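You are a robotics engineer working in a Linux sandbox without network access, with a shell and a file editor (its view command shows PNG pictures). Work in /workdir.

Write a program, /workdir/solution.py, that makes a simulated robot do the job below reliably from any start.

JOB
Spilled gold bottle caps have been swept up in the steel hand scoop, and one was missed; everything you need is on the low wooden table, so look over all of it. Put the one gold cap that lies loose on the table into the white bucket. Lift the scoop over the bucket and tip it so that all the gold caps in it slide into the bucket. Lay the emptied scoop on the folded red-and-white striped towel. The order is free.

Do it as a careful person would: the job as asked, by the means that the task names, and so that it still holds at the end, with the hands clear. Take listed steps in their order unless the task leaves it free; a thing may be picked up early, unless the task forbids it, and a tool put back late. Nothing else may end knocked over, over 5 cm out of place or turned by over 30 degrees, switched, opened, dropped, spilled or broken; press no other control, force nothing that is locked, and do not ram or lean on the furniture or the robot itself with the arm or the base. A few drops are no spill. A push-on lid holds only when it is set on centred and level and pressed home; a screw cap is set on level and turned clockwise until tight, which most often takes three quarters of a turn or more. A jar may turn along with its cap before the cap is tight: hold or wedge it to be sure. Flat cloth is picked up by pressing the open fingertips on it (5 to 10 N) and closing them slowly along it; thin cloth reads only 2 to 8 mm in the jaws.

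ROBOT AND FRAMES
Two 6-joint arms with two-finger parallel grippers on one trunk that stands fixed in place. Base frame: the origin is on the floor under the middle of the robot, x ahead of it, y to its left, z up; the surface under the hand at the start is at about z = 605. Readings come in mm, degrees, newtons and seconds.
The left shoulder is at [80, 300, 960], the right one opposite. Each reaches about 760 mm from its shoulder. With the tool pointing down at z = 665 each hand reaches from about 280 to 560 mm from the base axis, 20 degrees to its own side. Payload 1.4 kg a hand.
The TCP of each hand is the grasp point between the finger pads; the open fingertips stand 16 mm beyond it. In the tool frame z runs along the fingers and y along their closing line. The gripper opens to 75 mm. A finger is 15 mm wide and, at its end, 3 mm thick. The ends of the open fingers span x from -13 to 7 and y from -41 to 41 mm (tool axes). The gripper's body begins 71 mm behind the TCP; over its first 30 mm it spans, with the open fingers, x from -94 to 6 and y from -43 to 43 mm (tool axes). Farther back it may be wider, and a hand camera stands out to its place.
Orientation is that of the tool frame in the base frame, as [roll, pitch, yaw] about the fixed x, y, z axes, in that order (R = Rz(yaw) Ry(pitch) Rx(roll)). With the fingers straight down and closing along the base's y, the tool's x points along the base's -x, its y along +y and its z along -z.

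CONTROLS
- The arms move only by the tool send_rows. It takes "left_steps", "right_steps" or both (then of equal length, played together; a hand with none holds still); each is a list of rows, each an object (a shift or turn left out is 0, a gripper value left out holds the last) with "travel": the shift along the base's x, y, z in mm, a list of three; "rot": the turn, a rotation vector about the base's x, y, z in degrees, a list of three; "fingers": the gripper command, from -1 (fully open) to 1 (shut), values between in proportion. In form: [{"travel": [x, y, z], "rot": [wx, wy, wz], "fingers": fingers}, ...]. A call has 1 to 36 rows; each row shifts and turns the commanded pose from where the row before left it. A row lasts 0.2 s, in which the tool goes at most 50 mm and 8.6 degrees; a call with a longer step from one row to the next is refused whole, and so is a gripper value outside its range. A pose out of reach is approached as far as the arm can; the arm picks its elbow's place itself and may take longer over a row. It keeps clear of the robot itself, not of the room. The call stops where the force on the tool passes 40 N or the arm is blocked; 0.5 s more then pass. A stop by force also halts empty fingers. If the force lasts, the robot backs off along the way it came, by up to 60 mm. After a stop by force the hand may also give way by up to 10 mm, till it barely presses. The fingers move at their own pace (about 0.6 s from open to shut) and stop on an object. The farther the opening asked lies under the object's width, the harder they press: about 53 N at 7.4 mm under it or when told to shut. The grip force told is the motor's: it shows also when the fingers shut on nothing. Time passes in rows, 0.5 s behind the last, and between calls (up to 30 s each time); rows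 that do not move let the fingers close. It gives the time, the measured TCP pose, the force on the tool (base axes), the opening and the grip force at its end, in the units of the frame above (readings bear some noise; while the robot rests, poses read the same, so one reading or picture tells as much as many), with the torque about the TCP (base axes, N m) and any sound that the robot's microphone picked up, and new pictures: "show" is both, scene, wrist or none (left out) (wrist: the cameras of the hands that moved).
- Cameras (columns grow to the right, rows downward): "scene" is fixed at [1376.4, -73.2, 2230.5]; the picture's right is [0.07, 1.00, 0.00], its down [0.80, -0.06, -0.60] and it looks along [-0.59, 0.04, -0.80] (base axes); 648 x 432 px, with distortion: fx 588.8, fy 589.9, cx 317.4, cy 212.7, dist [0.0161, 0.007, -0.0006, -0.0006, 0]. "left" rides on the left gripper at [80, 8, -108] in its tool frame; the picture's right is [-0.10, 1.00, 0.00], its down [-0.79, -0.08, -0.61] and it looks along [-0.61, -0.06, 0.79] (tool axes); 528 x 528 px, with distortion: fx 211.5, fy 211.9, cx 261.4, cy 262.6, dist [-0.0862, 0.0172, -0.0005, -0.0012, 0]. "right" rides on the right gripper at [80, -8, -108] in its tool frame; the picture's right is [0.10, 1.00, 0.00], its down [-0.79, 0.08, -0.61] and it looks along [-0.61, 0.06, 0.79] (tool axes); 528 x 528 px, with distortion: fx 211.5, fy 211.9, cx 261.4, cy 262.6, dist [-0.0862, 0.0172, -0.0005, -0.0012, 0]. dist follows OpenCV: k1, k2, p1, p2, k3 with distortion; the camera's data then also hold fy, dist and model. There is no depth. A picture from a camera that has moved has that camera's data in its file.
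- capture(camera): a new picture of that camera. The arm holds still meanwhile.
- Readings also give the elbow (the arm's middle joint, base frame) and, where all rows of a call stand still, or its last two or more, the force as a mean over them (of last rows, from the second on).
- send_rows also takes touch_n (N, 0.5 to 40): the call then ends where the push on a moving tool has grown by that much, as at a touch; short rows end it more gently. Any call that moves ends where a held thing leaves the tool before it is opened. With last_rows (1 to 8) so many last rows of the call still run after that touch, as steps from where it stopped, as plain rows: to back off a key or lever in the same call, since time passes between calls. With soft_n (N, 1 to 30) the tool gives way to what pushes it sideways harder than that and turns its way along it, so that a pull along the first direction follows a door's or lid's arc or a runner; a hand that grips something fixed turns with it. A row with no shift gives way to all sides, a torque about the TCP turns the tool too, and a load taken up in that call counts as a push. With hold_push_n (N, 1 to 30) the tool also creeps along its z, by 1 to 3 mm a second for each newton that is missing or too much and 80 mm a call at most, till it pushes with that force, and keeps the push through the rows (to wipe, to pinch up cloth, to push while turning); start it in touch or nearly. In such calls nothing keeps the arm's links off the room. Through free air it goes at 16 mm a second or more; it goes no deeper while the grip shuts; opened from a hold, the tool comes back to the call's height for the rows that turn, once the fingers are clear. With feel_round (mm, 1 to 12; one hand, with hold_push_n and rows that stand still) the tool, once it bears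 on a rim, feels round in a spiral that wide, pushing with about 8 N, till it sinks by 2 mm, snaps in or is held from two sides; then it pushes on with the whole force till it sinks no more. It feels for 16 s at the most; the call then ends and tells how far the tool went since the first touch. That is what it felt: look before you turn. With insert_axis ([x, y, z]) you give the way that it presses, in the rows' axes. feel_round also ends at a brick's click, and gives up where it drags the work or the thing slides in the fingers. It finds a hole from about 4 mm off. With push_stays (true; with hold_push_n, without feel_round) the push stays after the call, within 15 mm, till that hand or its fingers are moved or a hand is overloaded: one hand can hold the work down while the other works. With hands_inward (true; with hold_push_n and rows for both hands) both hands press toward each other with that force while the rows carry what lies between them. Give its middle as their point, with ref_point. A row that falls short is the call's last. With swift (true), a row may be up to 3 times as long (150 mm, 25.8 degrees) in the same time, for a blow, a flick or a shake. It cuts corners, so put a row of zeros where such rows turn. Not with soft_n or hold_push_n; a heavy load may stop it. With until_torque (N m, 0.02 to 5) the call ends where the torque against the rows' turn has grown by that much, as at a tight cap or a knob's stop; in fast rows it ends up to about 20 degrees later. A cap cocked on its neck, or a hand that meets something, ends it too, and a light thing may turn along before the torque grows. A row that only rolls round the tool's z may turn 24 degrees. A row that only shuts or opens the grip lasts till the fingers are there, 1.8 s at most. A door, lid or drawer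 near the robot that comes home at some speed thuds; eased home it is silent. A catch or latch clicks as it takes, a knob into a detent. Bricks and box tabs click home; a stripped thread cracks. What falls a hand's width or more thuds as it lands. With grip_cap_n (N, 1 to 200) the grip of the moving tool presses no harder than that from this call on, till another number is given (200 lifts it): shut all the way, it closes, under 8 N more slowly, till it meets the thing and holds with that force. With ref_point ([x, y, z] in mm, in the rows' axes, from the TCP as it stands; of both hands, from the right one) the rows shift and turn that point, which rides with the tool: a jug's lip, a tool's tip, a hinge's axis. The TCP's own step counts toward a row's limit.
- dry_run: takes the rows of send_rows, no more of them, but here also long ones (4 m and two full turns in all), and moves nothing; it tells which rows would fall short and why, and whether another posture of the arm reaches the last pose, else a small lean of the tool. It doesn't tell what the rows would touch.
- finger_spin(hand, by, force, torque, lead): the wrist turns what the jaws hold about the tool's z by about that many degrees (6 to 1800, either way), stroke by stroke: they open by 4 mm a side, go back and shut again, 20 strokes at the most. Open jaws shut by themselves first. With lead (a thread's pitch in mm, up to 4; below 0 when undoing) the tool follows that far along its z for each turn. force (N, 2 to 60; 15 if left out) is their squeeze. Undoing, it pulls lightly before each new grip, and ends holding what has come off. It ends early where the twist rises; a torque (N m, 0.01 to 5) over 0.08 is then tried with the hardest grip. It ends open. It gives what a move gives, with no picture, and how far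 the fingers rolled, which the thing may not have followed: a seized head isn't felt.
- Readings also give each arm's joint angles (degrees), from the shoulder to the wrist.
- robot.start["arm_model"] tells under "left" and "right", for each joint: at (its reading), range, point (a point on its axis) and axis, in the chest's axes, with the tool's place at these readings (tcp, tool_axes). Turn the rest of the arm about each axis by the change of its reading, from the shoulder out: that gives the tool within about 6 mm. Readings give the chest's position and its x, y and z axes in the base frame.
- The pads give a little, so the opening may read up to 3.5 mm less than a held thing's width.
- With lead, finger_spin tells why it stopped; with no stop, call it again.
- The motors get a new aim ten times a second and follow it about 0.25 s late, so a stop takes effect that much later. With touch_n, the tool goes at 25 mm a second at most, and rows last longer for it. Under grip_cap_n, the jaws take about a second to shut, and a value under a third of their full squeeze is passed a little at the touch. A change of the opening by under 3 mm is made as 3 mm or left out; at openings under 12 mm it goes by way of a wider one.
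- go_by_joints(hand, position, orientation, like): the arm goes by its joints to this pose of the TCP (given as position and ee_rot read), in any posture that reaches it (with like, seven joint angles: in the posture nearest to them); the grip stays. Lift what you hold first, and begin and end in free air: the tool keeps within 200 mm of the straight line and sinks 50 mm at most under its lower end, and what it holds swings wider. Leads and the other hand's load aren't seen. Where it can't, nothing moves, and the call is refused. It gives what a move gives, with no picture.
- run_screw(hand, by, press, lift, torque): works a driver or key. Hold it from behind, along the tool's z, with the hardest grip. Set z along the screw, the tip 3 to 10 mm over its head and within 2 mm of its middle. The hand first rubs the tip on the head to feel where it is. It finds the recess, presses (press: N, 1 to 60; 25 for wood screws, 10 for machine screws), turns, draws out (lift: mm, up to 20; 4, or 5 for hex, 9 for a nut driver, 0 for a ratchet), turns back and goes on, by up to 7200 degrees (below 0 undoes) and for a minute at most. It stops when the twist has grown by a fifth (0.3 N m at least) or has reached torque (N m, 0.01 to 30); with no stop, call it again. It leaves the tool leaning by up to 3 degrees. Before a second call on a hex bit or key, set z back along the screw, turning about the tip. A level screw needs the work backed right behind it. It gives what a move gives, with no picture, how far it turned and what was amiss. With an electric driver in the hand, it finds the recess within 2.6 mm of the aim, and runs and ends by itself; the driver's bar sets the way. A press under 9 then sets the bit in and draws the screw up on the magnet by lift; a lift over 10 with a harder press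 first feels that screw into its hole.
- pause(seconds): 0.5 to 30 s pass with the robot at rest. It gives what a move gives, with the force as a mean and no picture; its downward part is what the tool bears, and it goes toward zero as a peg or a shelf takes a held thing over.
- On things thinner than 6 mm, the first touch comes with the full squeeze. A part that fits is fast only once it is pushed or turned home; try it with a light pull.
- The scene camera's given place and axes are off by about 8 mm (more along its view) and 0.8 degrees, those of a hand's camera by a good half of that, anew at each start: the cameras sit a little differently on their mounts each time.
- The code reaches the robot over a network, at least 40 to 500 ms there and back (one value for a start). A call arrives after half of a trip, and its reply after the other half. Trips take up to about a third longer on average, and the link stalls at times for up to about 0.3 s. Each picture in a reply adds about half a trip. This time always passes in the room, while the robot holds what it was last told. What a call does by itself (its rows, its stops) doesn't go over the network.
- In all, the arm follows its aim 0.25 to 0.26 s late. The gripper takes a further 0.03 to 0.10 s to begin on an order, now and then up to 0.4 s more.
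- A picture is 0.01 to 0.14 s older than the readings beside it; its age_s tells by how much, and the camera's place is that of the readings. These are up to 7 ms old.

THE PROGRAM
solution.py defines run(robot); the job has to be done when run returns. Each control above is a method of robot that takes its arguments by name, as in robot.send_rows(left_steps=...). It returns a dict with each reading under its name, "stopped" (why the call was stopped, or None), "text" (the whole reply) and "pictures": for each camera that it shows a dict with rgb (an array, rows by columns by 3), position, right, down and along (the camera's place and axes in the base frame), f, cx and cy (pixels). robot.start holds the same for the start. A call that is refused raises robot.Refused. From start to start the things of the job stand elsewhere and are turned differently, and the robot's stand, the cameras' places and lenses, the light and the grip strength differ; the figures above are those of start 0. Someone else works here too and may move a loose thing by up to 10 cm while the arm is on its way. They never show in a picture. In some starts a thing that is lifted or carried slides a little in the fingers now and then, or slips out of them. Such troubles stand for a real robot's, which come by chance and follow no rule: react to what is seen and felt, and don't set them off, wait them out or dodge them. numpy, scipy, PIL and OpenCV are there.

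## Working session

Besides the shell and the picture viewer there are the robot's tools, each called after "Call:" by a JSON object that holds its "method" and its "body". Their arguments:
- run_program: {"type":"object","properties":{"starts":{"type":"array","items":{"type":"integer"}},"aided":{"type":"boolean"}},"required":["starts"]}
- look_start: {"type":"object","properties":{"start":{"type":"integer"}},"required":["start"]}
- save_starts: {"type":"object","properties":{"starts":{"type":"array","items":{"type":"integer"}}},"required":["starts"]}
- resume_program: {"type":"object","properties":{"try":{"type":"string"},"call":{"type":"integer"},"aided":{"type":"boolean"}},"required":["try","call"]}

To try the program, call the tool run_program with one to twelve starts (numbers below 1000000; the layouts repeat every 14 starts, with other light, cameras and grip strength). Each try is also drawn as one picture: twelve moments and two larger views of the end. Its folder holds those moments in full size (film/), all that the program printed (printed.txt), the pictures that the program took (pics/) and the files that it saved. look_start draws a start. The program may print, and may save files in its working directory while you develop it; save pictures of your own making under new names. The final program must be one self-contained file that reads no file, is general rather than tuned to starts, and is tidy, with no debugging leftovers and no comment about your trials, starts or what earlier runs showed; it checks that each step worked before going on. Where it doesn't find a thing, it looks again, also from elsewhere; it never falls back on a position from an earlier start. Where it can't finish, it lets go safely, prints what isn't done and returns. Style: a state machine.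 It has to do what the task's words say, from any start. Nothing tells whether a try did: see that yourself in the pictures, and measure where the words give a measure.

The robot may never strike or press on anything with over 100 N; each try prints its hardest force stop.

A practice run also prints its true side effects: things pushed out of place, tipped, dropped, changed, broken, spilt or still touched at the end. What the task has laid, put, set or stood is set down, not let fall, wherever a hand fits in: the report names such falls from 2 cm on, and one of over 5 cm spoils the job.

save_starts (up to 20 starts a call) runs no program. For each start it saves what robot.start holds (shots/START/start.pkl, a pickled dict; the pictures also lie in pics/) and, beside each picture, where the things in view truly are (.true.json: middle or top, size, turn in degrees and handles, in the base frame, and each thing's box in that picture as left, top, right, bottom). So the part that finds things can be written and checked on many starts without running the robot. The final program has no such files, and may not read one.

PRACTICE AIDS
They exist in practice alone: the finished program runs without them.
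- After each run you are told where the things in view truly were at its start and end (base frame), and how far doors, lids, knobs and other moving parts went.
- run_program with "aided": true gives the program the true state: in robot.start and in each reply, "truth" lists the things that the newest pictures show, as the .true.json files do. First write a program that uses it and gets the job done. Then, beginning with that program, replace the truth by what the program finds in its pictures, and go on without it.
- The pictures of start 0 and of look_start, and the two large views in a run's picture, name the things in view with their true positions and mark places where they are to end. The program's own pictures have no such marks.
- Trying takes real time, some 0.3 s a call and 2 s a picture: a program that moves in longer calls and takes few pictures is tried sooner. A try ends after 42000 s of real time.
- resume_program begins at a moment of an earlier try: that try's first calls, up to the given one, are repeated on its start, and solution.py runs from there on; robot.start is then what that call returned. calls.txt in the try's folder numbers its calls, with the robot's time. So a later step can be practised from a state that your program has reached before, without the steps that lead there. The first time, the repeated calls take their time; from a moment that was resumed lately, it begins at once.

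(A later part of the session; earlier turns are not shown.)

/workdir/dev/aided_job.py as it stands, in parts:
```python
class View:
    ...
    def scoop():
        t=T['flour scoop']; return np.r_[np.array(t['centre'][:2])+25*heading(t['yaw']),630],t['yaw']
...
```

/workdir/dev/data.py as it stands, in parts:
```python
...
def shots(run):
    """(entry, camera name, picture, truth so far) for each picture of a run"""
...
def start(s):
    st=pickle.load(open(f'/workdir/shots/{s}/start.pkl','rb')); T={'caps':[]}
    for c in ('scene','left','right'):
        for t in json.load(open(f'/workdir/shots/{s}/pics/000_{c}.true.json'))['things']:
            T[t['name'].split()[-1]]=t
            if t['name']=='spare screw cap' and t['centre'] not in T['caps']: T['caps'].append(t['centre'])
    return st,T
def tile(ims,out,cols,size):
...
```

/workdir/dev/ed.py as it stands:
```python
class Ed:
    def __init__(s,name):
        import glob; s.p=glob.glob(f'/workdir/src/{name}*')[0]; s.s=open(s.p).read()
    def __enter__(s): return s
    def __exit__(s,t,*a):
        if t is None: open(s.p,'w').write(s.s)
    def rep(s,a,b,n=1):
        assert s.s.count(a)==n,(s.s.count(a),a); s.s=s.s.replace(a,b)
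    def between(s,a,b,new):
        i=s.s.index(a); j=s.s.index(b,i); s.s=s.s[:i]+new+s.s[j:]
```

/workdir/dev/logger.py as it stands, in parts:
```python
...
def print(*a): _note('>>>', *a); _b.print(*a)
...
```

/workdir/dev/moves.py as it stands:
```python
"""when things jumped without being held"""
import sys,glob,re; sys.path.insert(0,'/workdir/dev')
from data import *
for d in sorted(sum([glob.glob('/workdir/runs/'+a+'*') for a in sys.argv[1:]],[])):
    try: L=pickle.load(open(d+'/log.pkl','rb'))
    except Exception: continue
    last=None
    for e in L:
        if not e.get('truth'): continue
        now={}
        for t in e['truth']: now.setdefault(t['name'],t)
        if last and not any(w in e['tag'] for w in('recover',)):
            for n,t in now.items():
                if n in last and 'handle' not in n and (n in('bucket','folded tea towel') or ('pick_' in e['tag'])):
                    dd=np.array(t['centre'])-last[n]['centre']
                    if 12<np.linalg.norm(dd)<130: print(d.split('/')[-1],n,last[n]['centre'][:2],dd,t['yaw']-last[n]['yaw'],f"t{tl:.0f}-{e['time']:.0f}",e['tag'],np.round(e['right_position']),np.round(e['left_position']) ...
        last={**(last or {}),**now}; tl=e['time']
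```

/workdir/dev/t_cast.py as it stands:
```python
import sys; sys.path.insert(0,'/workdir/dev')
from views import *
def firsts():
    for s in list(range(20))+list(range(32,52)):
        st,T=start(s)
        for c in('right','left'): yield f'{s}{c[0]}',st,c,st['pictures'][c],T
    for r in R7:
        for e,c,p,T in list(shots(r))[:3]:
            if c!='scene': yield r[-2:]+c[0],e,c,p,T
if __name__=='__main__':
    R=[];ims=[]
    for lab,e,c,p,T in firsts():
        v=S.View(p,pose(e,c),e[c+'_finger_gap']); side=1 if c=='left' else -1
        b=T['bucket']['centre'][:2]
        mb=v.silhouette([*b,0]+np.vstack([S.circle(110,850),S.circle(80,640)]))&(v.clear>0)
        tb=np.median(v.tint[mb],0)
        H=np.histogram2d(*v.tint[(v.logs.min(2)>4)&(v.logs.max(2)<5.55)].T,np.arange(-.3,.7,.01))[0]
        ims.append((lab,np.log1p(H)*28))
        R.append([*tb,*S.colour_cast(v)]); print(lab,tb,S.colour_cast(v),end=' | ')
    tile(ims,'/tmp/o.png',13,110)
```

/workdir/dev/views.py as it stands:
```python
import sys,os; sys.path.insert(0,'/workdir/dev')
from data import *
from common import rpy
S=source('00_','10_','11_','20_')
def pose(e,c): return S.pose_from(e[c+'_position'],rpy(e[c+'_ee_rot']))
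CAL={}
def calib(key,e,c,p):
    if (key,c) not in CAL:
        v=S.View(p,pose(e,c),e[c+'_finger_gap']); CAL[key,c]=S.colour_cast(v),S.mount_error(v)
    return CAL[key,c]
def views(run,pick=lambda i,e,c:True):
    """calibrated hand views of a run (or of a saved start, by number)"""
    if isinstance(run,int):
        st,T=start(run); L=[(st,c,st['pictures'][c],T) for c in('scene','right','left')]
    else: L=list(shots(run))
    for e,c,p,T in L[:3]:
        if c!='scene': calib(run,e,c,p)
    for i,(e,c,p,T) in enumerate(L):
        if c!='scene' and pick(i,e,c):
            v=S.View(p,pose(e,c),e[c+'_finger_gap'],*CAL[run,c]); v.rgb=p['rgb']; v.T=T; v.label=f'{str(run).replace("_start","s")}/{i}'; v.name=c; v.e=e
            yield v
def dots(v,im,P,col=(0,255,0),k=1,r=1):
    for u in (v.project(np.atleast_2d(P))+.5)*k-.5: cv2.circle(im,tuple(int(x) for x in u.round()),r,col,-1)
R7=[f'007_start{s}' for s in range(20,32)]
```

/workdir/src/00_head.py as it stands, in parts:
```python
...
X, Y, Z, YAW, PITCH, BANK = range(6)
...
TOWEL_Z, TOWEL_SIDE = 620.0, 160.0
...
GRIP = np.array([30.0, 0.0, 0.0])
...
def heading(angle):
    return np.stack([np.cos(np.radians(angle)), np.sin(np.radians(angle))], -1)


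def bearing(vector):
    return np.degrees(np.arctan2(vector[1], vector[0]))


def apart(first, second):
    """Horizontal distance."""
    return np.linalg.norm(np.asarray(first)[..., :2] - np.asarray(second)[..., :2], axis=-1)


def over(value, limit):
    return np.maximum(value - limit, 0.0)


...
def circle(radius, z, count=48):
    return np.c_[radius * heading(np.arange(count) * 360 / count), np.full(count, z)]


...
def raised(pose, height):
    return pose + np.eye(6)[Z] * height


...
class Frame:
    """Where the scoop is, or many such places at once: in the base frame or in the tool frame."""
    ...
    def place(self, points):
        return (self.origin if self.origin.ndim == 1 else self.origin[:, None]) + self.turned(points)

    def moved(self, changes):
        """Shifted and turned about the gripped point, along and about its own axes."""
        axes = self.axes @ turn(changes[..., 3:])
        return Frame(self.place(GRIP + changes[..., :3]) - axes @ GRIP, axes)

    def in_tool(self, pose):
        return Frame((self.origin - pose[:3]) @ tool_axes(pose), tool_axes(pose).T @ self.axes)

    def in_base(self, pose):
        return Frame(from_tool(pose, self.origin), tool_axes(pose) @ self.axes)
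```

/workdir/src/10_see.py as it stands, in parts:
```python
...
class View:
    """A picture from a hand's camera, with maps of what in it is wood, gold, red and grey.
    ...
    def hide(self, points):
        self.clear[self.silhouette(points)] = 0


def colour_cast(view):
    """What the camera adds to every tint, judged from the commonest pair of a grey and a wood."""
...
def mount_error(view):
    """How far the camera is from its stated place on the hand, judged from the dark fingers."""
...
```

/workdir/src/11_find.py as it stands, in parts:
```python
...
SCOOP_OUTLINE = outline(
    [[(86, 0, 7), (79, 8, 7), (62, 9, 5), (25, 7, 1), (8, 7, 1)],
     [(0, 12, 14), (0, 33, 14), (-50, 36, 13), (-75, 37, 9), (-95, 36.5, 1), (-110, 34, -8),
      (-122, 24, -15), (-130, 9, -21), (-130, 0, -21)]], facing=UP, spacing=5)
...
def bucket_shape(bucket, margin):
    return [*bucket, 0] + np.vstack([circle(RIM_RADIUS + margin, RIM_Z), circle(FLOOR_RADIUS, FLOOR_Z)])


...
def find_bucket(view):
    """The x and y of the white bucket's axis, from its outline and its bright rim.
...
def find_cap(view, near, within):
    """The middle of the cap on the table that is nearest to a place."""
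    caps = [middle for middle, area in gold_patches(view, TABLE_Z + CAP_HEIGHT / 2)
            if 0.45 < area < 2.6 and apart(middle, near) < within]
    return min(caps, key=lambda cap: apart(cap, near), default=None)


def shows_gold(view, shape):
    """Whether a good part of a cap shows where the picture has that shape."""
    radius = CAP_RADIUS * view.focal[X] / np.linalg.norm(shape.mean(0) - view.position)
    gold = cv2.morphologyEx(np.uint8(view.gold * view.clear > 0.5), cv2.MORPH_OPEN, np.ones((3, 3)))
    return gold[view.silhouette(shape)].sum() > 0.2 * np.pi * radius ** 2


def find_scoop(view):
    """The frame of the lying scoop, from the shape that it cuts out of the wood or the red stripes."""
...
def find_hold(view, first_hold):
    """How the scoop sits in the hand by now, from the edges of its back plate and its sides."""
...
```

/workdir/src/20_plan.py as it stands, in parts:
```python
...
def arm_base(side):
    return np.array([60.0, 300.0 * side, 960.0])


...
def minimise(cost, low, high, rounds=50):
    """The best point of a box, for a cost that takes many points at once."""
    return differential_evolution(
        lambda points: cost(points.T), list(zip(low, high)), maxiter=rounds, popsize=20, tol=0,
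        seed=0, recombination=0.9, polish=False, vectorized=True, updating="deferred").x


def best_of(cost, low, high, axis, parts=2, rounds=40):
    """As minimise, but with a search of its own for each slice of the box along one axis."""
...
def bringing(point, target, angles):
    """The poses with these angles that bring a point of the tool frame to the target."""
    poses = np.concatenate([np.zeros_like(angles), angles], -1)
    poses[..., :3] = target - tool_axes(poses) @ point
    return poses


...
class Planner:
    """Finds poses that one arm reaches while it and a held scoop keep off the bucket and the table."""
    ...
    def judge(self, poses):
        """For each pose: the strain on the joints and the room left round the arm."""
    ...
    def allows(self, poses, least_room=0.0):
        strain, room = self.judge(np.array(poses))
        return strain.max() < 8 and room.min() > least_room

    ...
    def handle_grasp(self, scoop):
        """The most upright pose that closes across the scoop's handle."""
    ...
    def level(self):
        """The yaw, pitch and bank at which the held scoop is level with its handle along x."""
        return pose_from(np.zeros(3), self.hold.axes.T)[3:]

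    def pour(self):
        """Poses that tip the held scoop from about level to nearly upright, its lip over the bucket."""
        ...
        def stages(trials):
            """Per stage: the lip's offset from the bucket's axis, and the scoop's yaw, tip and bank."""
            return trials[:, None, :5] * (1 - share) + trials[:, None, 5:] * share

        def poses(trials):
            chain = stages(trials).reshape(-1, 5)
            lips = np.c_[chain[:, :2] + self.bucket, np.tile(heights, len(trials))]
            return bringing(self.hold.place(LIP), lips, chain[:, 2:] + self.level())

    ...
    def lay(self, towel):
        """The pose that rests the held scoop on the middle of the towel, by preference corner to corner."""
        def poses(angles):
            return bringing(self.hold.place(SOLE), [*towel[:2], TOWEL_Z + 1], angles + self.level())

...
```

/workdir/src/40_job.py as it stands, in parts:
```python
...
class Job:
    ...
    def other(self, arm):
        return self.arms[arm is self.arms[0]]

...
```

View /tmp/o.png

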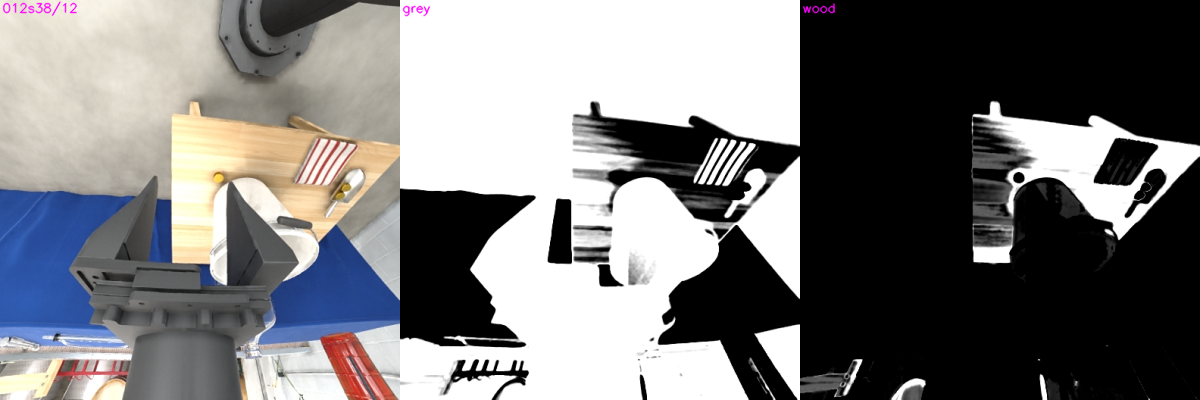

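```bash
cd /workdir && cat > dev/t_gain.py <<'EOF'
import sys; sys.path.insert(0,'/workdir/dev')
from t_cast import *
G={}
for lab,e,c,p,T in firsts():
    v=S.View(p,pose(e,c),e[c+'_finger_gap']); v=S.View(p,pose(e,c),e[c+'_finger_gap'],S.colour_cast(v))
    G[lab]=np.median(p['rgb'][v.wood>.3],0)
for k in 'lr':
    x=sorted((int(g[2]),int(g[0]),l) for l,g in G.items() if l[-1]==k); print(k,x[:4],x[len(x)//2],x[-6:])
EOF
python3 dev/t_gain.py
```

```text
l [(93, 140, '22l'), (101, 187, '41l'), (102, 154, '18l'), (102, 158, '1l')] (118, 169, '28l') [(140, 202, '35l'), (140, 215, '6l'), (141, 201, '48l'), (144, 186, '13l'), (148, 195, '5l'), (150, 196, '7l')]
r [(104, 169, '1r'), (107, 173, '20r'), (109, 172, '49r'), (112, 159, '17r')] (125, 188, '5r') [(146, 213, '42r'), (149, 204, '50r'), (152, 238, '38r'), (153, 210, '51r'), (159, 236, '6r'), (162, 242, '2r')]
```

```bash
cd /workdir && cat > dev/t_stress.py <<'EOF'
"""finders on recorded pictures made very bright / dark"""
import sys; sys.path.insert(0,'/workdir/dev')
from views import *
from multiprocessing import Pool
def results(run,red):
    L=list(shots(run)); cal={}; out={}; first=None
    for i,(e,c,p,T) in enumerate(L):
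        if c=='scene': continue
        ps,gap=pose(e,c),e[c+'_finger_gap']
        if c not in cal:
            v=S.View(p,ps,gap,S.colour_cast(S.View(p,ps,gap))); k=1 if red is None else red/np.median(p['rgb'][v.wood>.3][:,0])
            q={**p,'rgb':np.clip(p['rgb']*k,0,255).astype(np.uint8)}; cast=S.colour_cast(S.View(q,ps,gap))
            cal[c]=k,cast,S.mount_error(S.View(q,ps,gap,cast)); out[i,'mount']=cal[c][2]; continue
        k,cast,me=cal[c]; v=S.View({**p,'rgb':np.clip(p['rgb']*k,0,255).astype(np.uint8)},ps,gap,cast,me); tag=e['tag']; b=np.array(T['bucket']['centre'][:2])
        if tag.endswith(('survey>search>look_for','measure_bucket','post_watcher','put_cap>approach')): out[i,'bucket']=S.find_bucket(v)
        elif tag.endswith(('pick_cap>grasp','pick_cap>grasp>approach')): v.hide(S.bucket_shape(b,-30)); out[i,'cap']=S.find_cap(v,ps,150)
        elif tag.endswith(('pick_scoop>grasp','pick_scoop>grasp>approach','check_laid')):
            s=S.find_scoop(v); out[i,'scoop'+tag[-4:]]=s and s.origin
            if s and tag.endswith('grasp'): first=s.in_tool(ps); first.origin[1]-=first.place(S.GRIP)[1]
        elif tag.endswith('look_past_scoop') and first: h=S.find_hold(v,first); out[i,'hold']=h and h.place(S.LIP)
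        elif tag=='put_cap': out[i,'gold']=np.array([100.*S.shows_gold(v,[*b,0]+S.circle(120,609))])
    return out
def one(run):
    a=results(run,None); o=[f'{k}=None' for k,x in a.items() if x is None]
    for red in (255,125):
        for k,x in results(run,red).items():
            y=a.get(k)
            if y is not None and (x is None or np.linalg.norm(x-y)>(5 if k[1]=='mount' else 10)): o.append(f'{red}:{k[1]}{k[0]}:'+('None' if x is None else '%.0f'%np.linalg.norm(x-y)))
    return run+' '+' '.join(o)
if __name__=='__main__':
    runs=[d.split('/')[-1] for a in sys.argv[1:] for d in sorted(glob.glob('/workdir/runs/'+a))]
    with Pool(2) as p: print('\n'.join(p.map(one,runs,1)))
EOF
time OMP_NUM_THREADS=1 python3 dev/t_stress.py '012_start4[234568]' '010_start3[234]'
```

```text
012_start42 
012_start43 
012_start44 255:scooprasp59:21 255:hold60:20 255:hold61:45 255:hold64:None
012_start45 
012_start46 125:bucket21:12 125:scooplaid42:None
012_start48 125:scooprasp26:15 125:hold28:34
010_start32 
010_start33 (24, 'hold')=None 255:hold27:None
010_start34 
real	2m14.516s
user	4m21.614s
sys	0m2.198s
```

```bash
cd /workdir && python3 - <<'EOF'
import sys; sys.path.insert(0,'dev')
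from ed import Ed
with Ed('11') as e:
    e.rep("rough.moved(minimise(cost, -play, play, rounds=35))","rough.moved(best_of(cost, -play, play, axis=X, parts=4, rounds=20))")
EOF
time OMP_NUM_THREADS=1 python3 dev/t_stress.py '012_start4[468]' '010_start33'; python3 - <<'EOF'
import sys,time; sys.path.insert(0,'/workdir/dev')
from views import *
ims=[]
for run,idx in(('012_start46',(42,)),('010_start33',(24,27))):
  for v in views(run,lambda i,e,c:i in idx):
    t=time.time(); s=S.find_scoop(v); print(time.time()-t); im=v.rgb.copy()
    if s and 42 in idx: dots(v,im,s.place(S.SCOOP_OUTLINE[0]))
    ims.append((v.label,im))
tile(ims,'/tmp/o.png',3,480)
EOF
```

```text
012_start44 
012_start46 125:bucket21:12 125:scooplaid42:None
012_start48 
010_start33 (24, 'hold')=None 255:hold27:None
1.0208487510681152
1.0763757228851318
0.9949197769165039
real	1m54.085s
user	3m4.906s
sys	0m2.441s
```

View /tmp/o.png

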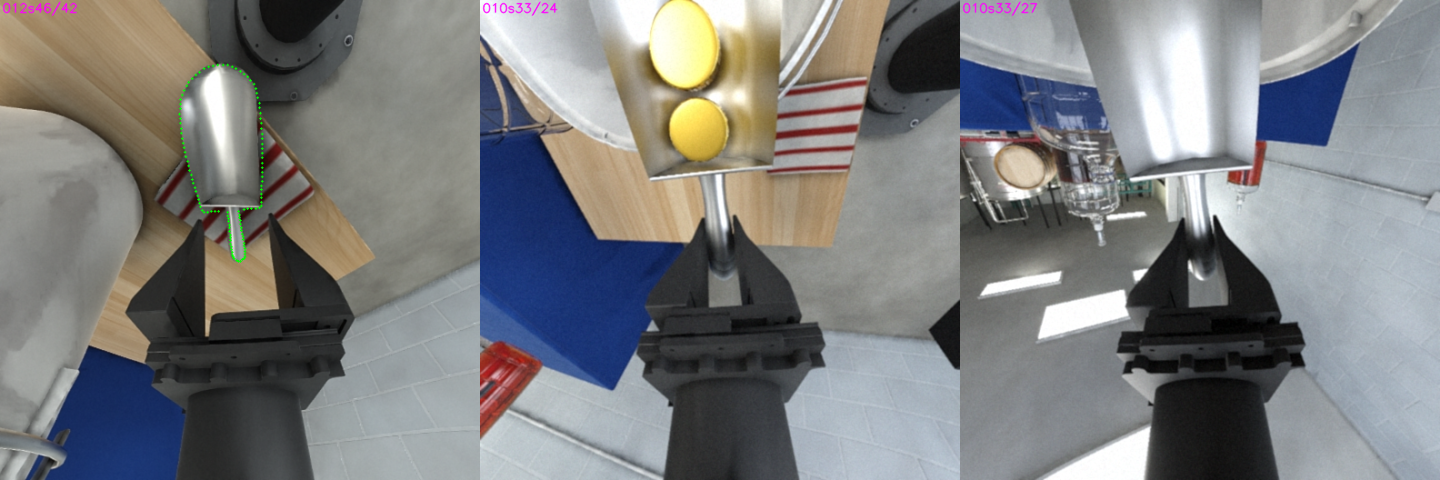

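```bash
cd /workdir && for r in 39 40; do echo == $r; dev/pr 012_start$r 230 | grep -E ">>>|truth|STOP|grip|release" | sed "s/'//g" | cut -c1-190 | head -60; done
```

```text
== 39
 truth {bucket: ([550, -50, 737], -90, 0), scoop: ([500, 260, 626], 0, 0), towel: ([390, 120, 613], -90, 0), caps: [[363, -215, 613], [500, 258, 622], [464, 259, 621]]}
#29 t39.9 r pick_cap>grasp>grip n3 [ 358.5 -213 618.9 -66.1 -0.1 -0.5] F[0.3, 1.5, 3.3] g31.5/18.5 
 truth {caps: [[569, -84, 929], [500, 258, 622], [464, 259, 621]]}
#43 t66.2 r put_cap>release>open n2 [571.6 -69.9 630.8 140.7 -13.2 -2.7] F[0.5, -0.4, 0.4] g41.4/0 
 truth {caps: [[568, -76, 617], [500, 258, 622], [464, 259, 621]]}
>>> PICK_SCOOP: the fingers are not round it
#97 t143.4 l pick_scoop>grasp>grip n3 [549.2 264.2 630.4 -0.6 6 -0.1] F[0.9, -0.3, 1.8] g18.6/50.2 
#98 t145.4 l pour>retreat n18 [549.9 263 740.4 -0.1 4 0.1] F[-0.3, 0.4, -2.6] g0/38.9 STOP in row 8 (left hand): the held thing left the tool; the commanded p 
>>> POUR: stopped in row 8 (left hand): the held thing left the tool
#99 t146.9 l recover>release>open n2 [549.7 262.8 739.6 -0.1 4 0.1] F[0.4, -0.5, -0.2] g61.6/0 
 truth {scoop: ([513, 266, 626], -2, 21), caps: [[568, -76, 617], [499, 271, 621], [400, 216, 621]]}
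 truth {scoop: ([512, 258, 626], -2, 0), towel: ([390, 120, 612], -90, 0), caps: [[568, -76, 617], [499, 263, 622], [400, 216, 621]]}
#130 t189.8 l pick_cap>grasp>grip n3 [401 214 632.4 -14.8 1.3 -0.7] F[-0.8, -1.4, 1.9] g0/13.9 
>>> PICK_CAP: the fingers did not close on it
 truth {scoop: ([512, 258, 626], -1, 0), towel: ([383, 108, 613], -91, 0), caps: [[568, -76, 617], [499, 262, 622], [360, 236, 613]]}
#160 t231.2 l pick_cap>grasp>grip n3 [358.4 235.1 619 -12 -0.2 0.2] F[-1, 1.7, 2.7] g31.5/18.5 
 truth {caps: [[568, -76, 617], [499, 262, 622], [566, -41, 929]]}
#175 t256.7 l put_cap>release>open n2 [ 550 -47.5 646.1 -152.1 -2 17.3] F[3.1, -2.6, 0.1] g41.4/0.1 
 truth {bucket: ([538, -44, 737], -92, 0), caps: [[555, -70, 617], [499, 262, 622], [547, -45, 625]]}
>>> PICK_SCOOP: the fingers are not round it
#266 t399.9 l pick_scoop>grasp>grip n3 [555.1 261.2 624.4 -1.8 7 -0.2] F[-6.5, -0.1, 2.9] g17.9/50.3 
 truth {scoop: ([503, 258, 922], 1, 5), caps: [[555, -70, 617], [489, 262, 917], [547, -45, 625]]}
 truth {scoop: ([531, 79, 933], 70, 16), caps: [[555, -70, 617], [523, 67, 930], [547, -45, 625]]}
 truth {scoop: ([533, -7, 954], 113, 90), caps: [[555, -70, 617], [509, -2, 625], [560, -42, 626]]}
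 truth {scoop: ([384, 142, 924], 51, 7)}
 truth {scoop: ([397, 139, 740], 55, 8)}
 truth {scoop: ([406, 126, 674], 55, 8)}
 truth {scoop: ([382, 117, 733], 68, 6)}
 truth {scoop: ([388, 113, 676], 69, 7)}
#294 t446.3 l lay_scoop>release>open n2 [395.5 130.5 646.5 67 -4.5 -0.2] F[-2.8, 1.3, 1.3] g50.2/0 
 truth {scoop: ([385, 96, 642], 69, 4)}
>>> The job is done.
== 40
 truth {bucket: ([550, -50, 737], -90, 0), scoop: ([500, 260, 626], 0, 0), towel: ([390, 120, 613], -90, 0), caps: [[530, -283, 613], [500, 258, 622], [464, 259, 621]]}
#29 t41.3 r pick_cap>grasp>grip n3 [ 532.7 -282.2 620.8 2.1 3.1 0.2] F[0.4, -0.5, -0.2] g31.6/16.6 
 truth {caps: [[580, -73, 925], [500, 258, 622], [464, 259, 621]]}
#45 t69.5 r put_cap>release>open n2 [577.5 -39.5 634.2 144.8 -7.1 -8.9] F[0.4, 0, 0.4] g41.6/0.1 
 truth {caps: [[577, -54, 617], [500, 258, 622], [464, 259, 621]]}
#74 t113.4 l pick_scoop>grasp>grip n3 [546.4 264.1 629.2 -0.3 5.7 0.3] F[-4.6, -0.3, 2.3] g17.6/58.7 
#75 t116 l pour>retreat n18 [539.8 263.9 755 -0.5 5.4 0.4] F[-3, -0.2, 1.5] g0/41.4 STOP in row 9 (left hand): the held thing left the tool; the commanded p 
>>> POUR: stopped in row 9 (left hand): the held thing left the tool
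#76 t117.4 l recover>release>open n2 [539 263.9 752.3 -0.4 5 0.3] F[0.6, 0.1, 0.8] g61.6/0.1 
 truth {scoop: ([532, 267, 626], 1, 21), caps: [[577, -54, 617], [465, 271, 620], [392, 283, 613]]}
>>> PICK_SCOOP: the fingers are not round it
 truth {scoop: ([513, 264, 626], -5, 21), caps: [[577, -54, 617], [447, 276, 620], [388, 285, 613]]}
#173 t268.5 l pick_scoop>grasp>grip n3 [569.3 265.3 638.2 -4.8 5.8 0.2] F[-4.6, -0.6, 3.8] g16.2/59.5 
 truth {scoop: ([489, 267, 910], -6, 19), caps: [[577, -54, 617], [423, 279, 900], [380, 286, 613]]}
 truth {scoop: ([536, 125, 936], 72, 39), caps: [[577, -54, 617], [512, 61, 934], [380, 286, 613]]}
 truth {scoop: ([536, 124, 936], 72, 39), caps: [[577, -54, 617], [512, 60, 934], [380, 286, 613]]}
 truth {scoop: ([476, 2, 986], 90, 88), caps: [[577, -54, 617], [485, -60, 625], [380, 286, 613]]}
 truth {scoop: ([476, 2, 987], 91, 89)}
 truth {scoop: ([373, 161, 918], 59, 22)}
 truth {scoop: ([384, 157, 739], 63, 23)}
 truth {scoop: ([391, 152, 675], 63, 22)}
>>> LAY_SCOOP: the towel is no longer there
 truth {scoop: ([292, 328, 945], 0, 13)}
 truth {scoop: ([390, 156, 922], 60, 15)}
 truth {scoop: ([386, 169, 921], 54, 15)}
 truth {scoop: ([411, 160, 737], 64, 15)}
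 truth {scoop: ([410, 160, 737], 64, 15)}
 truth {scoop: ([404, 165, 669], 65, 14)}
#213 t344.8 l lay_scoop>release>open n2 [416.6 181.4 654 63.6 4.8 0.2] F[-1.8, 1.2, 2.3] g49.6/0.1 
 truth {scoop: ([404, 149, 643], 64, 21)}
#243 t388.6 l pick_cap>grasp>grip n3 [373.8 284.4 621.1 -4.5 -1.5 -0.9] F[0.3, -0.3, 6.8] g31.8/15.6 
 truth {caps: [[577, -54, 617], [485, -60, 625], [540, -29, 929]]}
 truth {caps: [[577, -54, 617], [485, -60, 625], [545, -33, 925]]}
#260 t416.9 l put_cap>release>open n2 [ 548.7 -34.5 640 -151.7 -3.8 14.4] F[-3.1, 2.3, 1.2] g41.6/0 
 truth {bucket: ([530, -41, 737], -90, 0), caps: [[557, -45, 617], [451, -63, 625], [479, -77, 625]]}
>>> The job is done.
```

View /workdir/runs/012_start40/film.png

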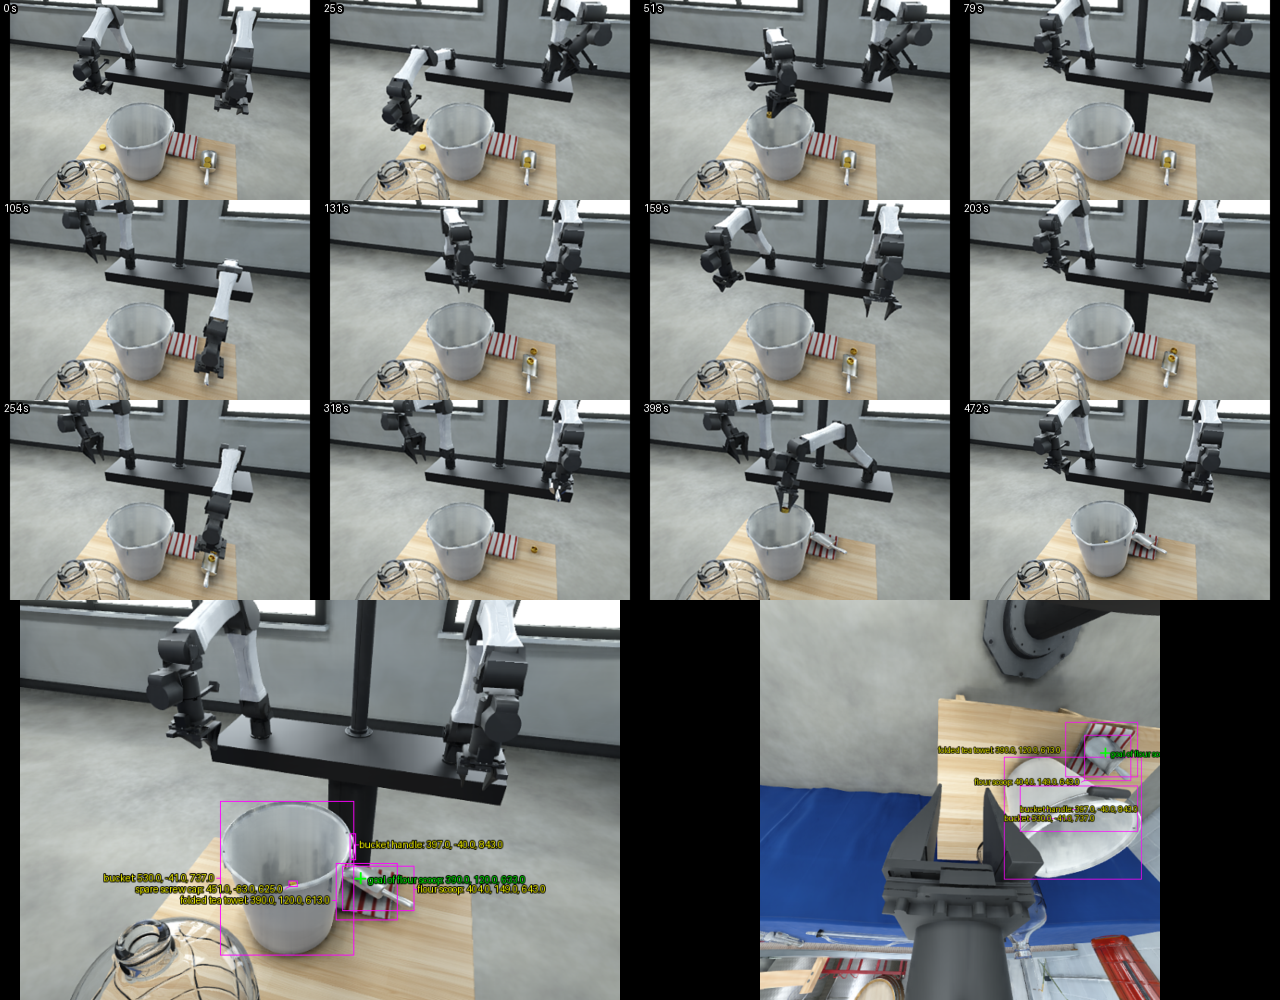

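```bash
cd /workdir && cat > dev/t_near.py <<'EOF'
import sys; sys.path.insert(0,'/workdir/dev')
from views import *
from multiprocessing import Pool
def one(a):
    gap,pm,bm,d=a; o=[]
    for ang in(-160,-135,-110,-85):
        b=np.array([500.,-110]); cap=np.r_[b+d*S.heading(ang),613]; P=S.Planner(-1,b,gap); plain=S.bearing(cap-S.arm_base(-1))
        def cost(an):
            p=S.bringing(S.PINCH,cap,an); return P.cost(p)+P.cost(S.raised(p,45))+(abs(an-[plain,0,0])*[.05,.5,2]).sum(1)+3*S.over(abs(an[:,2]),5)
        x=S.best_of(cost,[plain-115,-pm,-bm],[plain+115,pm,bm],axis=0); st,rm=P.judge(S.bringing(S.PINCH,cap,x[None]))
        o.append('%4.0f,%3.0f,%3.0f r%3.0f s%.0f'%(*x,rm[0],st[0]))
    return f'gap{gap} p{pm} b{bm} d{d}: '+' | '.join(o)
if __name__=='__main__':
    for s in range(14):
        st,T=start(s); c=min(T['caps'],key=lambda c:c[1]); b=T['bucket']['centre']; print(s,int(S.apart(c,b)),int(S.bearing(np.array(c)-b)),end='; ')
    print()
    with Pool(2) as p: print('\n'.join(p.map(one,[(g,pm,bm,d) for g,pm,bm in((62,25,12),(50,25,12),(50,25,20),(0,25,35)) for d in((135,145,155,170,185) if g else (110,120,130))])))
EOF
OMP_NUM_THREADS=1 python3 dev/t_near.py; python3 dev/moves.py 007 008 010 012 | cut -c1-160
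```

```text
0 293 -132; 1 227 -104; 2 234 -118; 3 249 -125; 4 179 -89; 5 236 -118; 6 255 -126; 7 226 -117; 8 280 -130; 9 217 -127; 10 193 -113; 11 249 -138; 12 233 -94; 13 299 -99; 
gap62 p25 b12 d135:  140,-25, -8 r -3 s0 |  -96,-25, 12 r  6 s0 |  -71,-25, 12 r  6 s0 |  -41,-18, 12 r  4 s0
gap62 p25 b12 d145:  140,-25, -8 r  7 s0 |  -87,-25,  7 r 12 s0 |  -62,-25,  7 r 12 s0 |  -39,-16, 11 r 13 s0
gap62 p25 b12 d155:  135,-25, -5 r 14 s0 |  -80,-21,  4 r 17 s0 |  -55,-21,  5 r 17 s0 |  -35,-13,  9 r 17 s0
gap62 p25 b12 d170:  136,-20, -5 r 25 s0 |  -81,-12,  5 r 26 s0 |  -56,-12,  5 r 26 s0 |  -32,-10,  5 r 24 s0
gap62 p25 b12 d185:  133,-19, -3 r 35 s0 |  -79, -9,  2 r 35 s0 |  -57, -6,  4 r 35 s0 |  -32, -6,  4 r 35 s0
gap50 p25 b12 d135:  140,-25, -9 r  2 s0 |  -94,-25, 12 r  8 s0 |  -69,-25, 12 r  8 s0 |  -38,-17, 12 r  6 s0
gap50 p25 b12 d145:  137,-25, -9 r 11 s0 |  -78,-25,  5 r 13 s0 |  -53,-25,  5 r 13 s0 |  -37,-16, 12 r 16 s0
gap50 p25 b12 d155:  131,-25, -5 r 15 s0 |  -78,-19,  5 r 19 s0 |  -53,-19,  5 r 19 s0 |  -32,-12,  8 r 17 s0
gap50 p25 b12 d170:  132,-21, -5 r 28 s0 |  -79,-12,  5 r 28 s0 |  -55,-10,  5 r 28 s0 |  -30, -9,  5 r 27 s0
gap50 p25 b12 d185:  127,-22, -0 r 35 s0 |  -68,-13,  3 r 35 s0 |  -51, -7,  5 r 35 s0 |  -25, -7,  4 r 35 s0
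gap50 p25 b20 d135:  140,-25, -9 r  2 s0 |  -94,-25, 12 r  8 s0 |  -69,-25, 12 r  8 s0 |  -50,-25, 15 r 11 s0
gap50 p25 b20 d145:  137,-25, -9 r 11 s0 |  -78,-25,  5 r 13 s0 |  -53,-25,  5 r 13 s0 |  -37,-16, 12 r 16 s0
gap50 p25 b20 d155:  131,-25, -5 r 15 s0 |  -78,-19,  5 r 19 s0 |  -53,-19,  5 r 19 s0 |  -32,-12,  8 r 17 s0
gap50 p25 b20 d170:  132,-21, -5 r 28 s0 |  -79,-12,  5 r 28 s0 |  -55,-11,  5 r 28 s0 |  -30, -9,  5 r 27 s0
gap50 p25 b20 d185:  127,-22, -0 r 35 s0 |  -68,-13,  3 r 35 s0 |  -51, -7,  5 r 35 s0 |  -25, -7,  4 r 35 s0
gap0 p25 b35 d110:  137,-25,-17 r -2 s0 |  -80,-25, 12 r -2 s0 |  -55,-25, 12 r -2 s0 |  -36,-19, 16 r -2 s0
gap0 p25 b35 d120:  138,-25,-17 r  8 s0 |  -80,-25, 13 r  8 s0 |  -55,-25, 13 r  8 s0 |  -36,-19, 17 r  8 s0
gap0 p25 b35 d130:  137,-25,-17 r 17 s0 |  -79,-25, 12 r 17 s0 |  -54,-25, 12 r 17 s0 |  -36,-18, 17 r 17 s0
010_start32 spare screw cap [501.0, -229.0] [-52. -39.   0.] -1.0 t19-22 pick_cap>grasp>approach [ 497. -236.  661.] [330. 330. 958.]
010_start32 spare screw cap [449.0, -268.0] [-9. -8.  0.] 0.0 t22-22 pick_cap>grasp>approach [ 497. -236.  661.] [330. 330. 958.]
010_start33 spare screw cap [437.0, -258.0] [-29. -51.   0.] 1.0 t20-23 pick_cap>grasp>approach [ 432. -255.  659.] [330. 331. 960.]
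010_start33 spare screw cap [408.0, -309.0] [-17. -30.   0.] -2.0 t23-23 pick_cap>grasp>approach [ 432. -255.  659.] [330. 331. 960.]
010_start34 bucket [500.0, -50.0] [-29. -53.   0.] -7.0 t13-17 pick_cap>grasp>approach>travel [ 333. -250.  933.] [330. 329. 959.]
012_start35 spare screw cap [395.0, -201.0] [22. 76.  0.] -3.0 t25-29 pick_cap>grasp>approach [ 395. -191.  658.] [ 370.  301. 1050.]
012_start38 bucket [600.0, -50.0] [ 10. -33.   0.] -4.0 t13-17 pick_cap>measure_bucket>travel [ 518. -102.  950.] [ 370.  300. 1047.]
012_start38 bucket [610.0, -83.0] [ 10. -29.   0.] -5.0 t17-17 pick_cap>measure_bucket [ 518. -102.  950.] [ 370.  300. 1047.]
012_start39 folded tea towel [391.0, 131.0] [ -8. -23.   0.] -1.0 t190-191 pick_cap>grasp>open [ 371. -314. 1048.] [400. 217. 632.]
012_start41 bucket [500.0, -50.0] [99. -8.  0.] -1.0 t60-64 pick_cap>grasp>approach>travel [ 459. -343.  937.] [ 372.  301. 1047.]
012_start47 bucket [550.0, -50.0] [42. 38.  0.] 5.0 t18-22 pick_cap>grasp>approach>travel [ 422. -272.  933.] [ 369.  301. 1049.]
```

```bash
cd /workdir && python3 - <<'EOF'
import sys; sys.path.insert(0,'dev')
from ed import Ed
with Ed('00') as e:
    e.rep('''def difference(pose, other):
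    return np.r_[pose[:3] - other[:3], (pose[3:] - other[3:] + 180) % 360 - 180]''','''def wrapped(angle):
    return (angle + 180) % 360 - 180


def difference(pose, other):
    return np.r_[pose[:3] - other[:3], wrapped(pose[3:] - other[3:])]''')
with Ed('20') as e:
    e.rep("[plain - 115, -45, -12], [plain + 115, 50, 12]","[plain - 115, -25, -12], [plain + 115, 28, 12]")
    e.between("    def handle_grasp","    def level",'''    def handle_grasp(self, scoop):
        """The most upright pose that closes across the handle, if it can be with the camera over the bowl."""
        def cost(poses):
            return (self.cost(poses) + self.cost(raised(poses, 55))
                    + 0.5 * abs(poses[:, PITCH] - 5) + 2 * abs(poses[:, BANK]))

        for sign in 1, -1:
            fixed = [*scoop.place(GRIP), bearing(sign * scoop.axes[:, X])]
            pose = minimise(cost, [*fixed, -25, -25], [*fixed, 36, 25], rounds=25)
            if self.allows([pose]):
                break
        return pose

''')
    e.rep("[*towel[:2], TOWEL_Z + 1], angles + self.level())","[*towel[:2], TOWEL_Z + 1], wrapped(angles + self.level()))")
    e.rep('''                    + 0.2 * abs(first[:, 2] - last[:, 2])''','''                    + 12 * over(apart(stages(trials), [0, 0]), 88).sum(1)
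                    + 0.2 * abs(first[:, 2] - last[:, 2])''')
    e.rep('''[-75, -75, yaw - 90, -5, -18, -55, -55, yaw - 90, 74, -18],
                              [75, 75, yaw + 90, 12, 18, 55, 55, yaw + 90, 84, 18], rounds=70)''','''[-90, -90, yaw - 90, -5, -18, -90, -90, yaw - 90, 74, -18],
                              [90, 90, yaw + 90, 12, 18, 90, 90, yaw + 90, 84, 18], rounds=90)''')
EOF
cat > dev/t_pour.py <<'EOF'
import sys; sys.path.insert(0,'/workdir/dev')
from views import *
from multiprocessing import Pool
def hold(pitch,droop):
    sc=S.Frame(np.array([0,0,630.]),np.eye(3)); return sc.in_tool(np.array([30,0,630,0,pitch,0.])).moved(np.array([0,0,0,0,-droop,0.]))
def one(a):
    d,pitch,droop=a; b=S.arm_base(1)[:2]+d*S.heading(-37); P=S.Planner(1,b,18,hold(pitch,droop)); t=P.pour(); st,rm=P.judge(t)
    lips=np.array([P.hold.in_base(p).place(S.LIP) for p in t])
    return f'{a} st{st.max():.0f} rm{rm.min():.0f} lip{S.apart(lips,b)[[0,2,5]].round()} {t[0,3:].round()} {t[-1,3:].round()}'
if __name__=='__main__':
    with Pool(2) as p: print('\n'.join(p.map(one,[(d,pi,dr) for d in(480,560,640,680,705,730) for pi,dr in((5,3),(10,3),(5,18))])))
EOF
OMP_NUM_THREADS=1 python3 dev/t_pour.py
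```

```text
(480, 5, 3) st0 rm40 lip[9. 5. 3.] [60. -3. -9.] [22. 86.  0.]
(480, 10, 3) st0 rm32 lip[10.  5.  2.] [57.  2. -8.] [20. 91.  0.]
(480, 5, 18) st0 rm54 lip[7. 5. 6.] [ 67. -18.  -9.] [38. 71. -4.]
(560, 5, 3) st0 rm36 lip[24. 19. 11.] [ 70.  -3. -17.] [26. 86. -9.]
(560, 10, 3) st0 rm30 lip[28. 17.  9.] [ 63.   2. -18.] [25. 91. -7.]
(560, 5, 18) st0 rm54 lip[14. 16. 20.] [ 79. -18. -13.] [ 41.  71. -14.]
(640, 5, 3) st0 rm33 lip[87. 69. 41.] [ 83.  -3. -18.] [ 27.  86. -18.]
(640, 10, 3) st0 rm30 lip[87. 69. 42.] [ 71.   2. -18.] [ 25.  91. -18.]
(640, 5, 18) st0 rm28 lip[85. 70. 47.] [ 84. -18. -18.] [ 25.  71. -18.]
(680, 5, 3) st23 rm11 lip[88. 84. 79.] [ 94.  -3. -18.] [ -2.  83. -18.]
(680, 10, 3) st18 rm12 lip[88. 87. 85.] [ 93.   2. -18.] [  3.  81. -18.]
(680, 5, 18) st17 rm10 lip[88. 86. 84.] [ 98. -18. -18.] [ 24.  61. -18.]
(705, 5, 3) st44 rm8 lip[88. 88. 88.] [ 94.  -3. -18.] [-11.  86. -18.]
(705, 10, 3) st41 rm8 lip[88. 88. 88.] [ 92.   2. -18.] [-14.  91. -18.]
(705, 5, 18) st40 rm7 lip[88. 87. 87.] [ 97. -18. -18.] [ 17.  68. -18.]
(730, 5, 3) st65 rm8 lip[88. 88. 88.] [ 93.  -3. -18.] [ -7.  86. -18.]
(730, 10, 3) st66 rm10 lip[88. 88. 88.] [ 90.   5. -18.] [-30.  91. -18.]
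(730, 5, 18) st65 rm8 lip[88. 88. 88.] [ 97. -18. -18.] [  3.  71. -18.]
```

```bash
cd /workdir && python3 - <<'EOF'
import sys; sys.path.insert(0,'dev')
from ed import Ed
with Ed('20') as e:
    e.between('''        def cost(trials):
            first, last = trials[:, :5]''',"    def lay(",'''        def cost(trials):
            first, last, chain = trials[:, :5], trials[:, 5:], stages(trials)
            stray = apart(chain, [0, 0]) + 0.8 * abs(chain[..., 4])
            return (self.cost(poses(trials), 30).reshape(len(trials), -1).sum(1)
                    + (chain ** 2 @ [0.004, 0.004, 0, 0, 0.03] + 6 * over(stray, 90)).sum(1)
                    + 0.2 * abs(first[:, 2] - last[:, 2]) + 0.05 * abs(first[:, 2])
                    + 2 * first[:, 3] - 3 * last[:, 3])

        yaw = 40 * self.side
        return poses(minimise(cost, [-90, -90, yaw - 90, -5, -36, -90, -90, yaw - 90, 74, -36],
                              [90, 90, yaw + 90, 12, 36, 90, 90, yaw + 90, 84, 36], rounds=90)[None])

''')
EOF
OMP_NUM_THREADS=1 python3 dev/t_pour.py
```

```text
(480, 5, 3) st0 rm40 lip[11.  5.  4.] [63. -3. -8.] [22. 86.  1.]
(480, 10, 3) st0 rm33 lip[10.  6.  4.] [58.  2. -8.] [21. 91.  2.]
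(480, 5, 18) st0 rm54 lip[8. 4. 2.] [ 65. -18. -10.] [37. 71. -3.]
(560, 5, 3) st0 rm37 lip[23. 17.  7.] [ 72.  -3. -18.] [25. 86. -8.]
(560, 10, 3) st0 rm31 lip[28. 19.  9.] [ 61.   2. -19.] [24. 91. -5.]
(560, 5, 18) st0 rm54 lip[16. 14. 12.] [ 76. -18. -15.] [ 40.  71. -13.]
(640, 5, 3) st0 rm33 lip[35. 28. 18.] [ 74.  -3. -29.] [ 28.  86. -17.]
(640, 10, 3) st0 rm30 lip[34. 33. 33.] [ 65.   2. -31.] [ 24.  91. -13.]
(640, 5, 18) st0 rm42 lip[23. 24. 26.] [ 82. -18. -23.] [ 42.  71. -25.]
(680, 5, 3) st0 rm32 lip[41. 35. 26.] [ 72.  -3. -35.] [ 30.  86. -22.]
(680, 10, 3) st0 rm30 lip[42. 40. 37.] [ 69.   2. -36.] [ 26.  91. -18.]
(680, 5, 18) st0 rm33 lip[28. 30. 33.] [ 82. -18. -28.] [ 44.  71. -29.]
(705, 5, 3) st0 rm30 lip[50. 39. 23.] [ 75.  -3. -36.] [ 30.  86. -27.]
(705, 10, 3) st0 rm30 lip[56. 48. 38.] [ 75.   2. -36.] [ 26.  91. -24.]
(705, 5, 18) st0 rm32 lip[31. 31. 32.] [ 83. -18. -30.] [ 44.  71. -33.]
(730, 5, 3) st0 rm31 lip[61. 48. 28.] [ 79.  -3. -36.] [ 31.  86. -33.]
(730, 10, 3) st0 rm23 lip[61. 49. 32.] [ 75.   2. -36.] [ 27.  91. -34.]
(730, 5, 18) st0 rm30 lip[45. 38. 29.] [ 81. -18. -34.] [ 43.  71. -36.]
```

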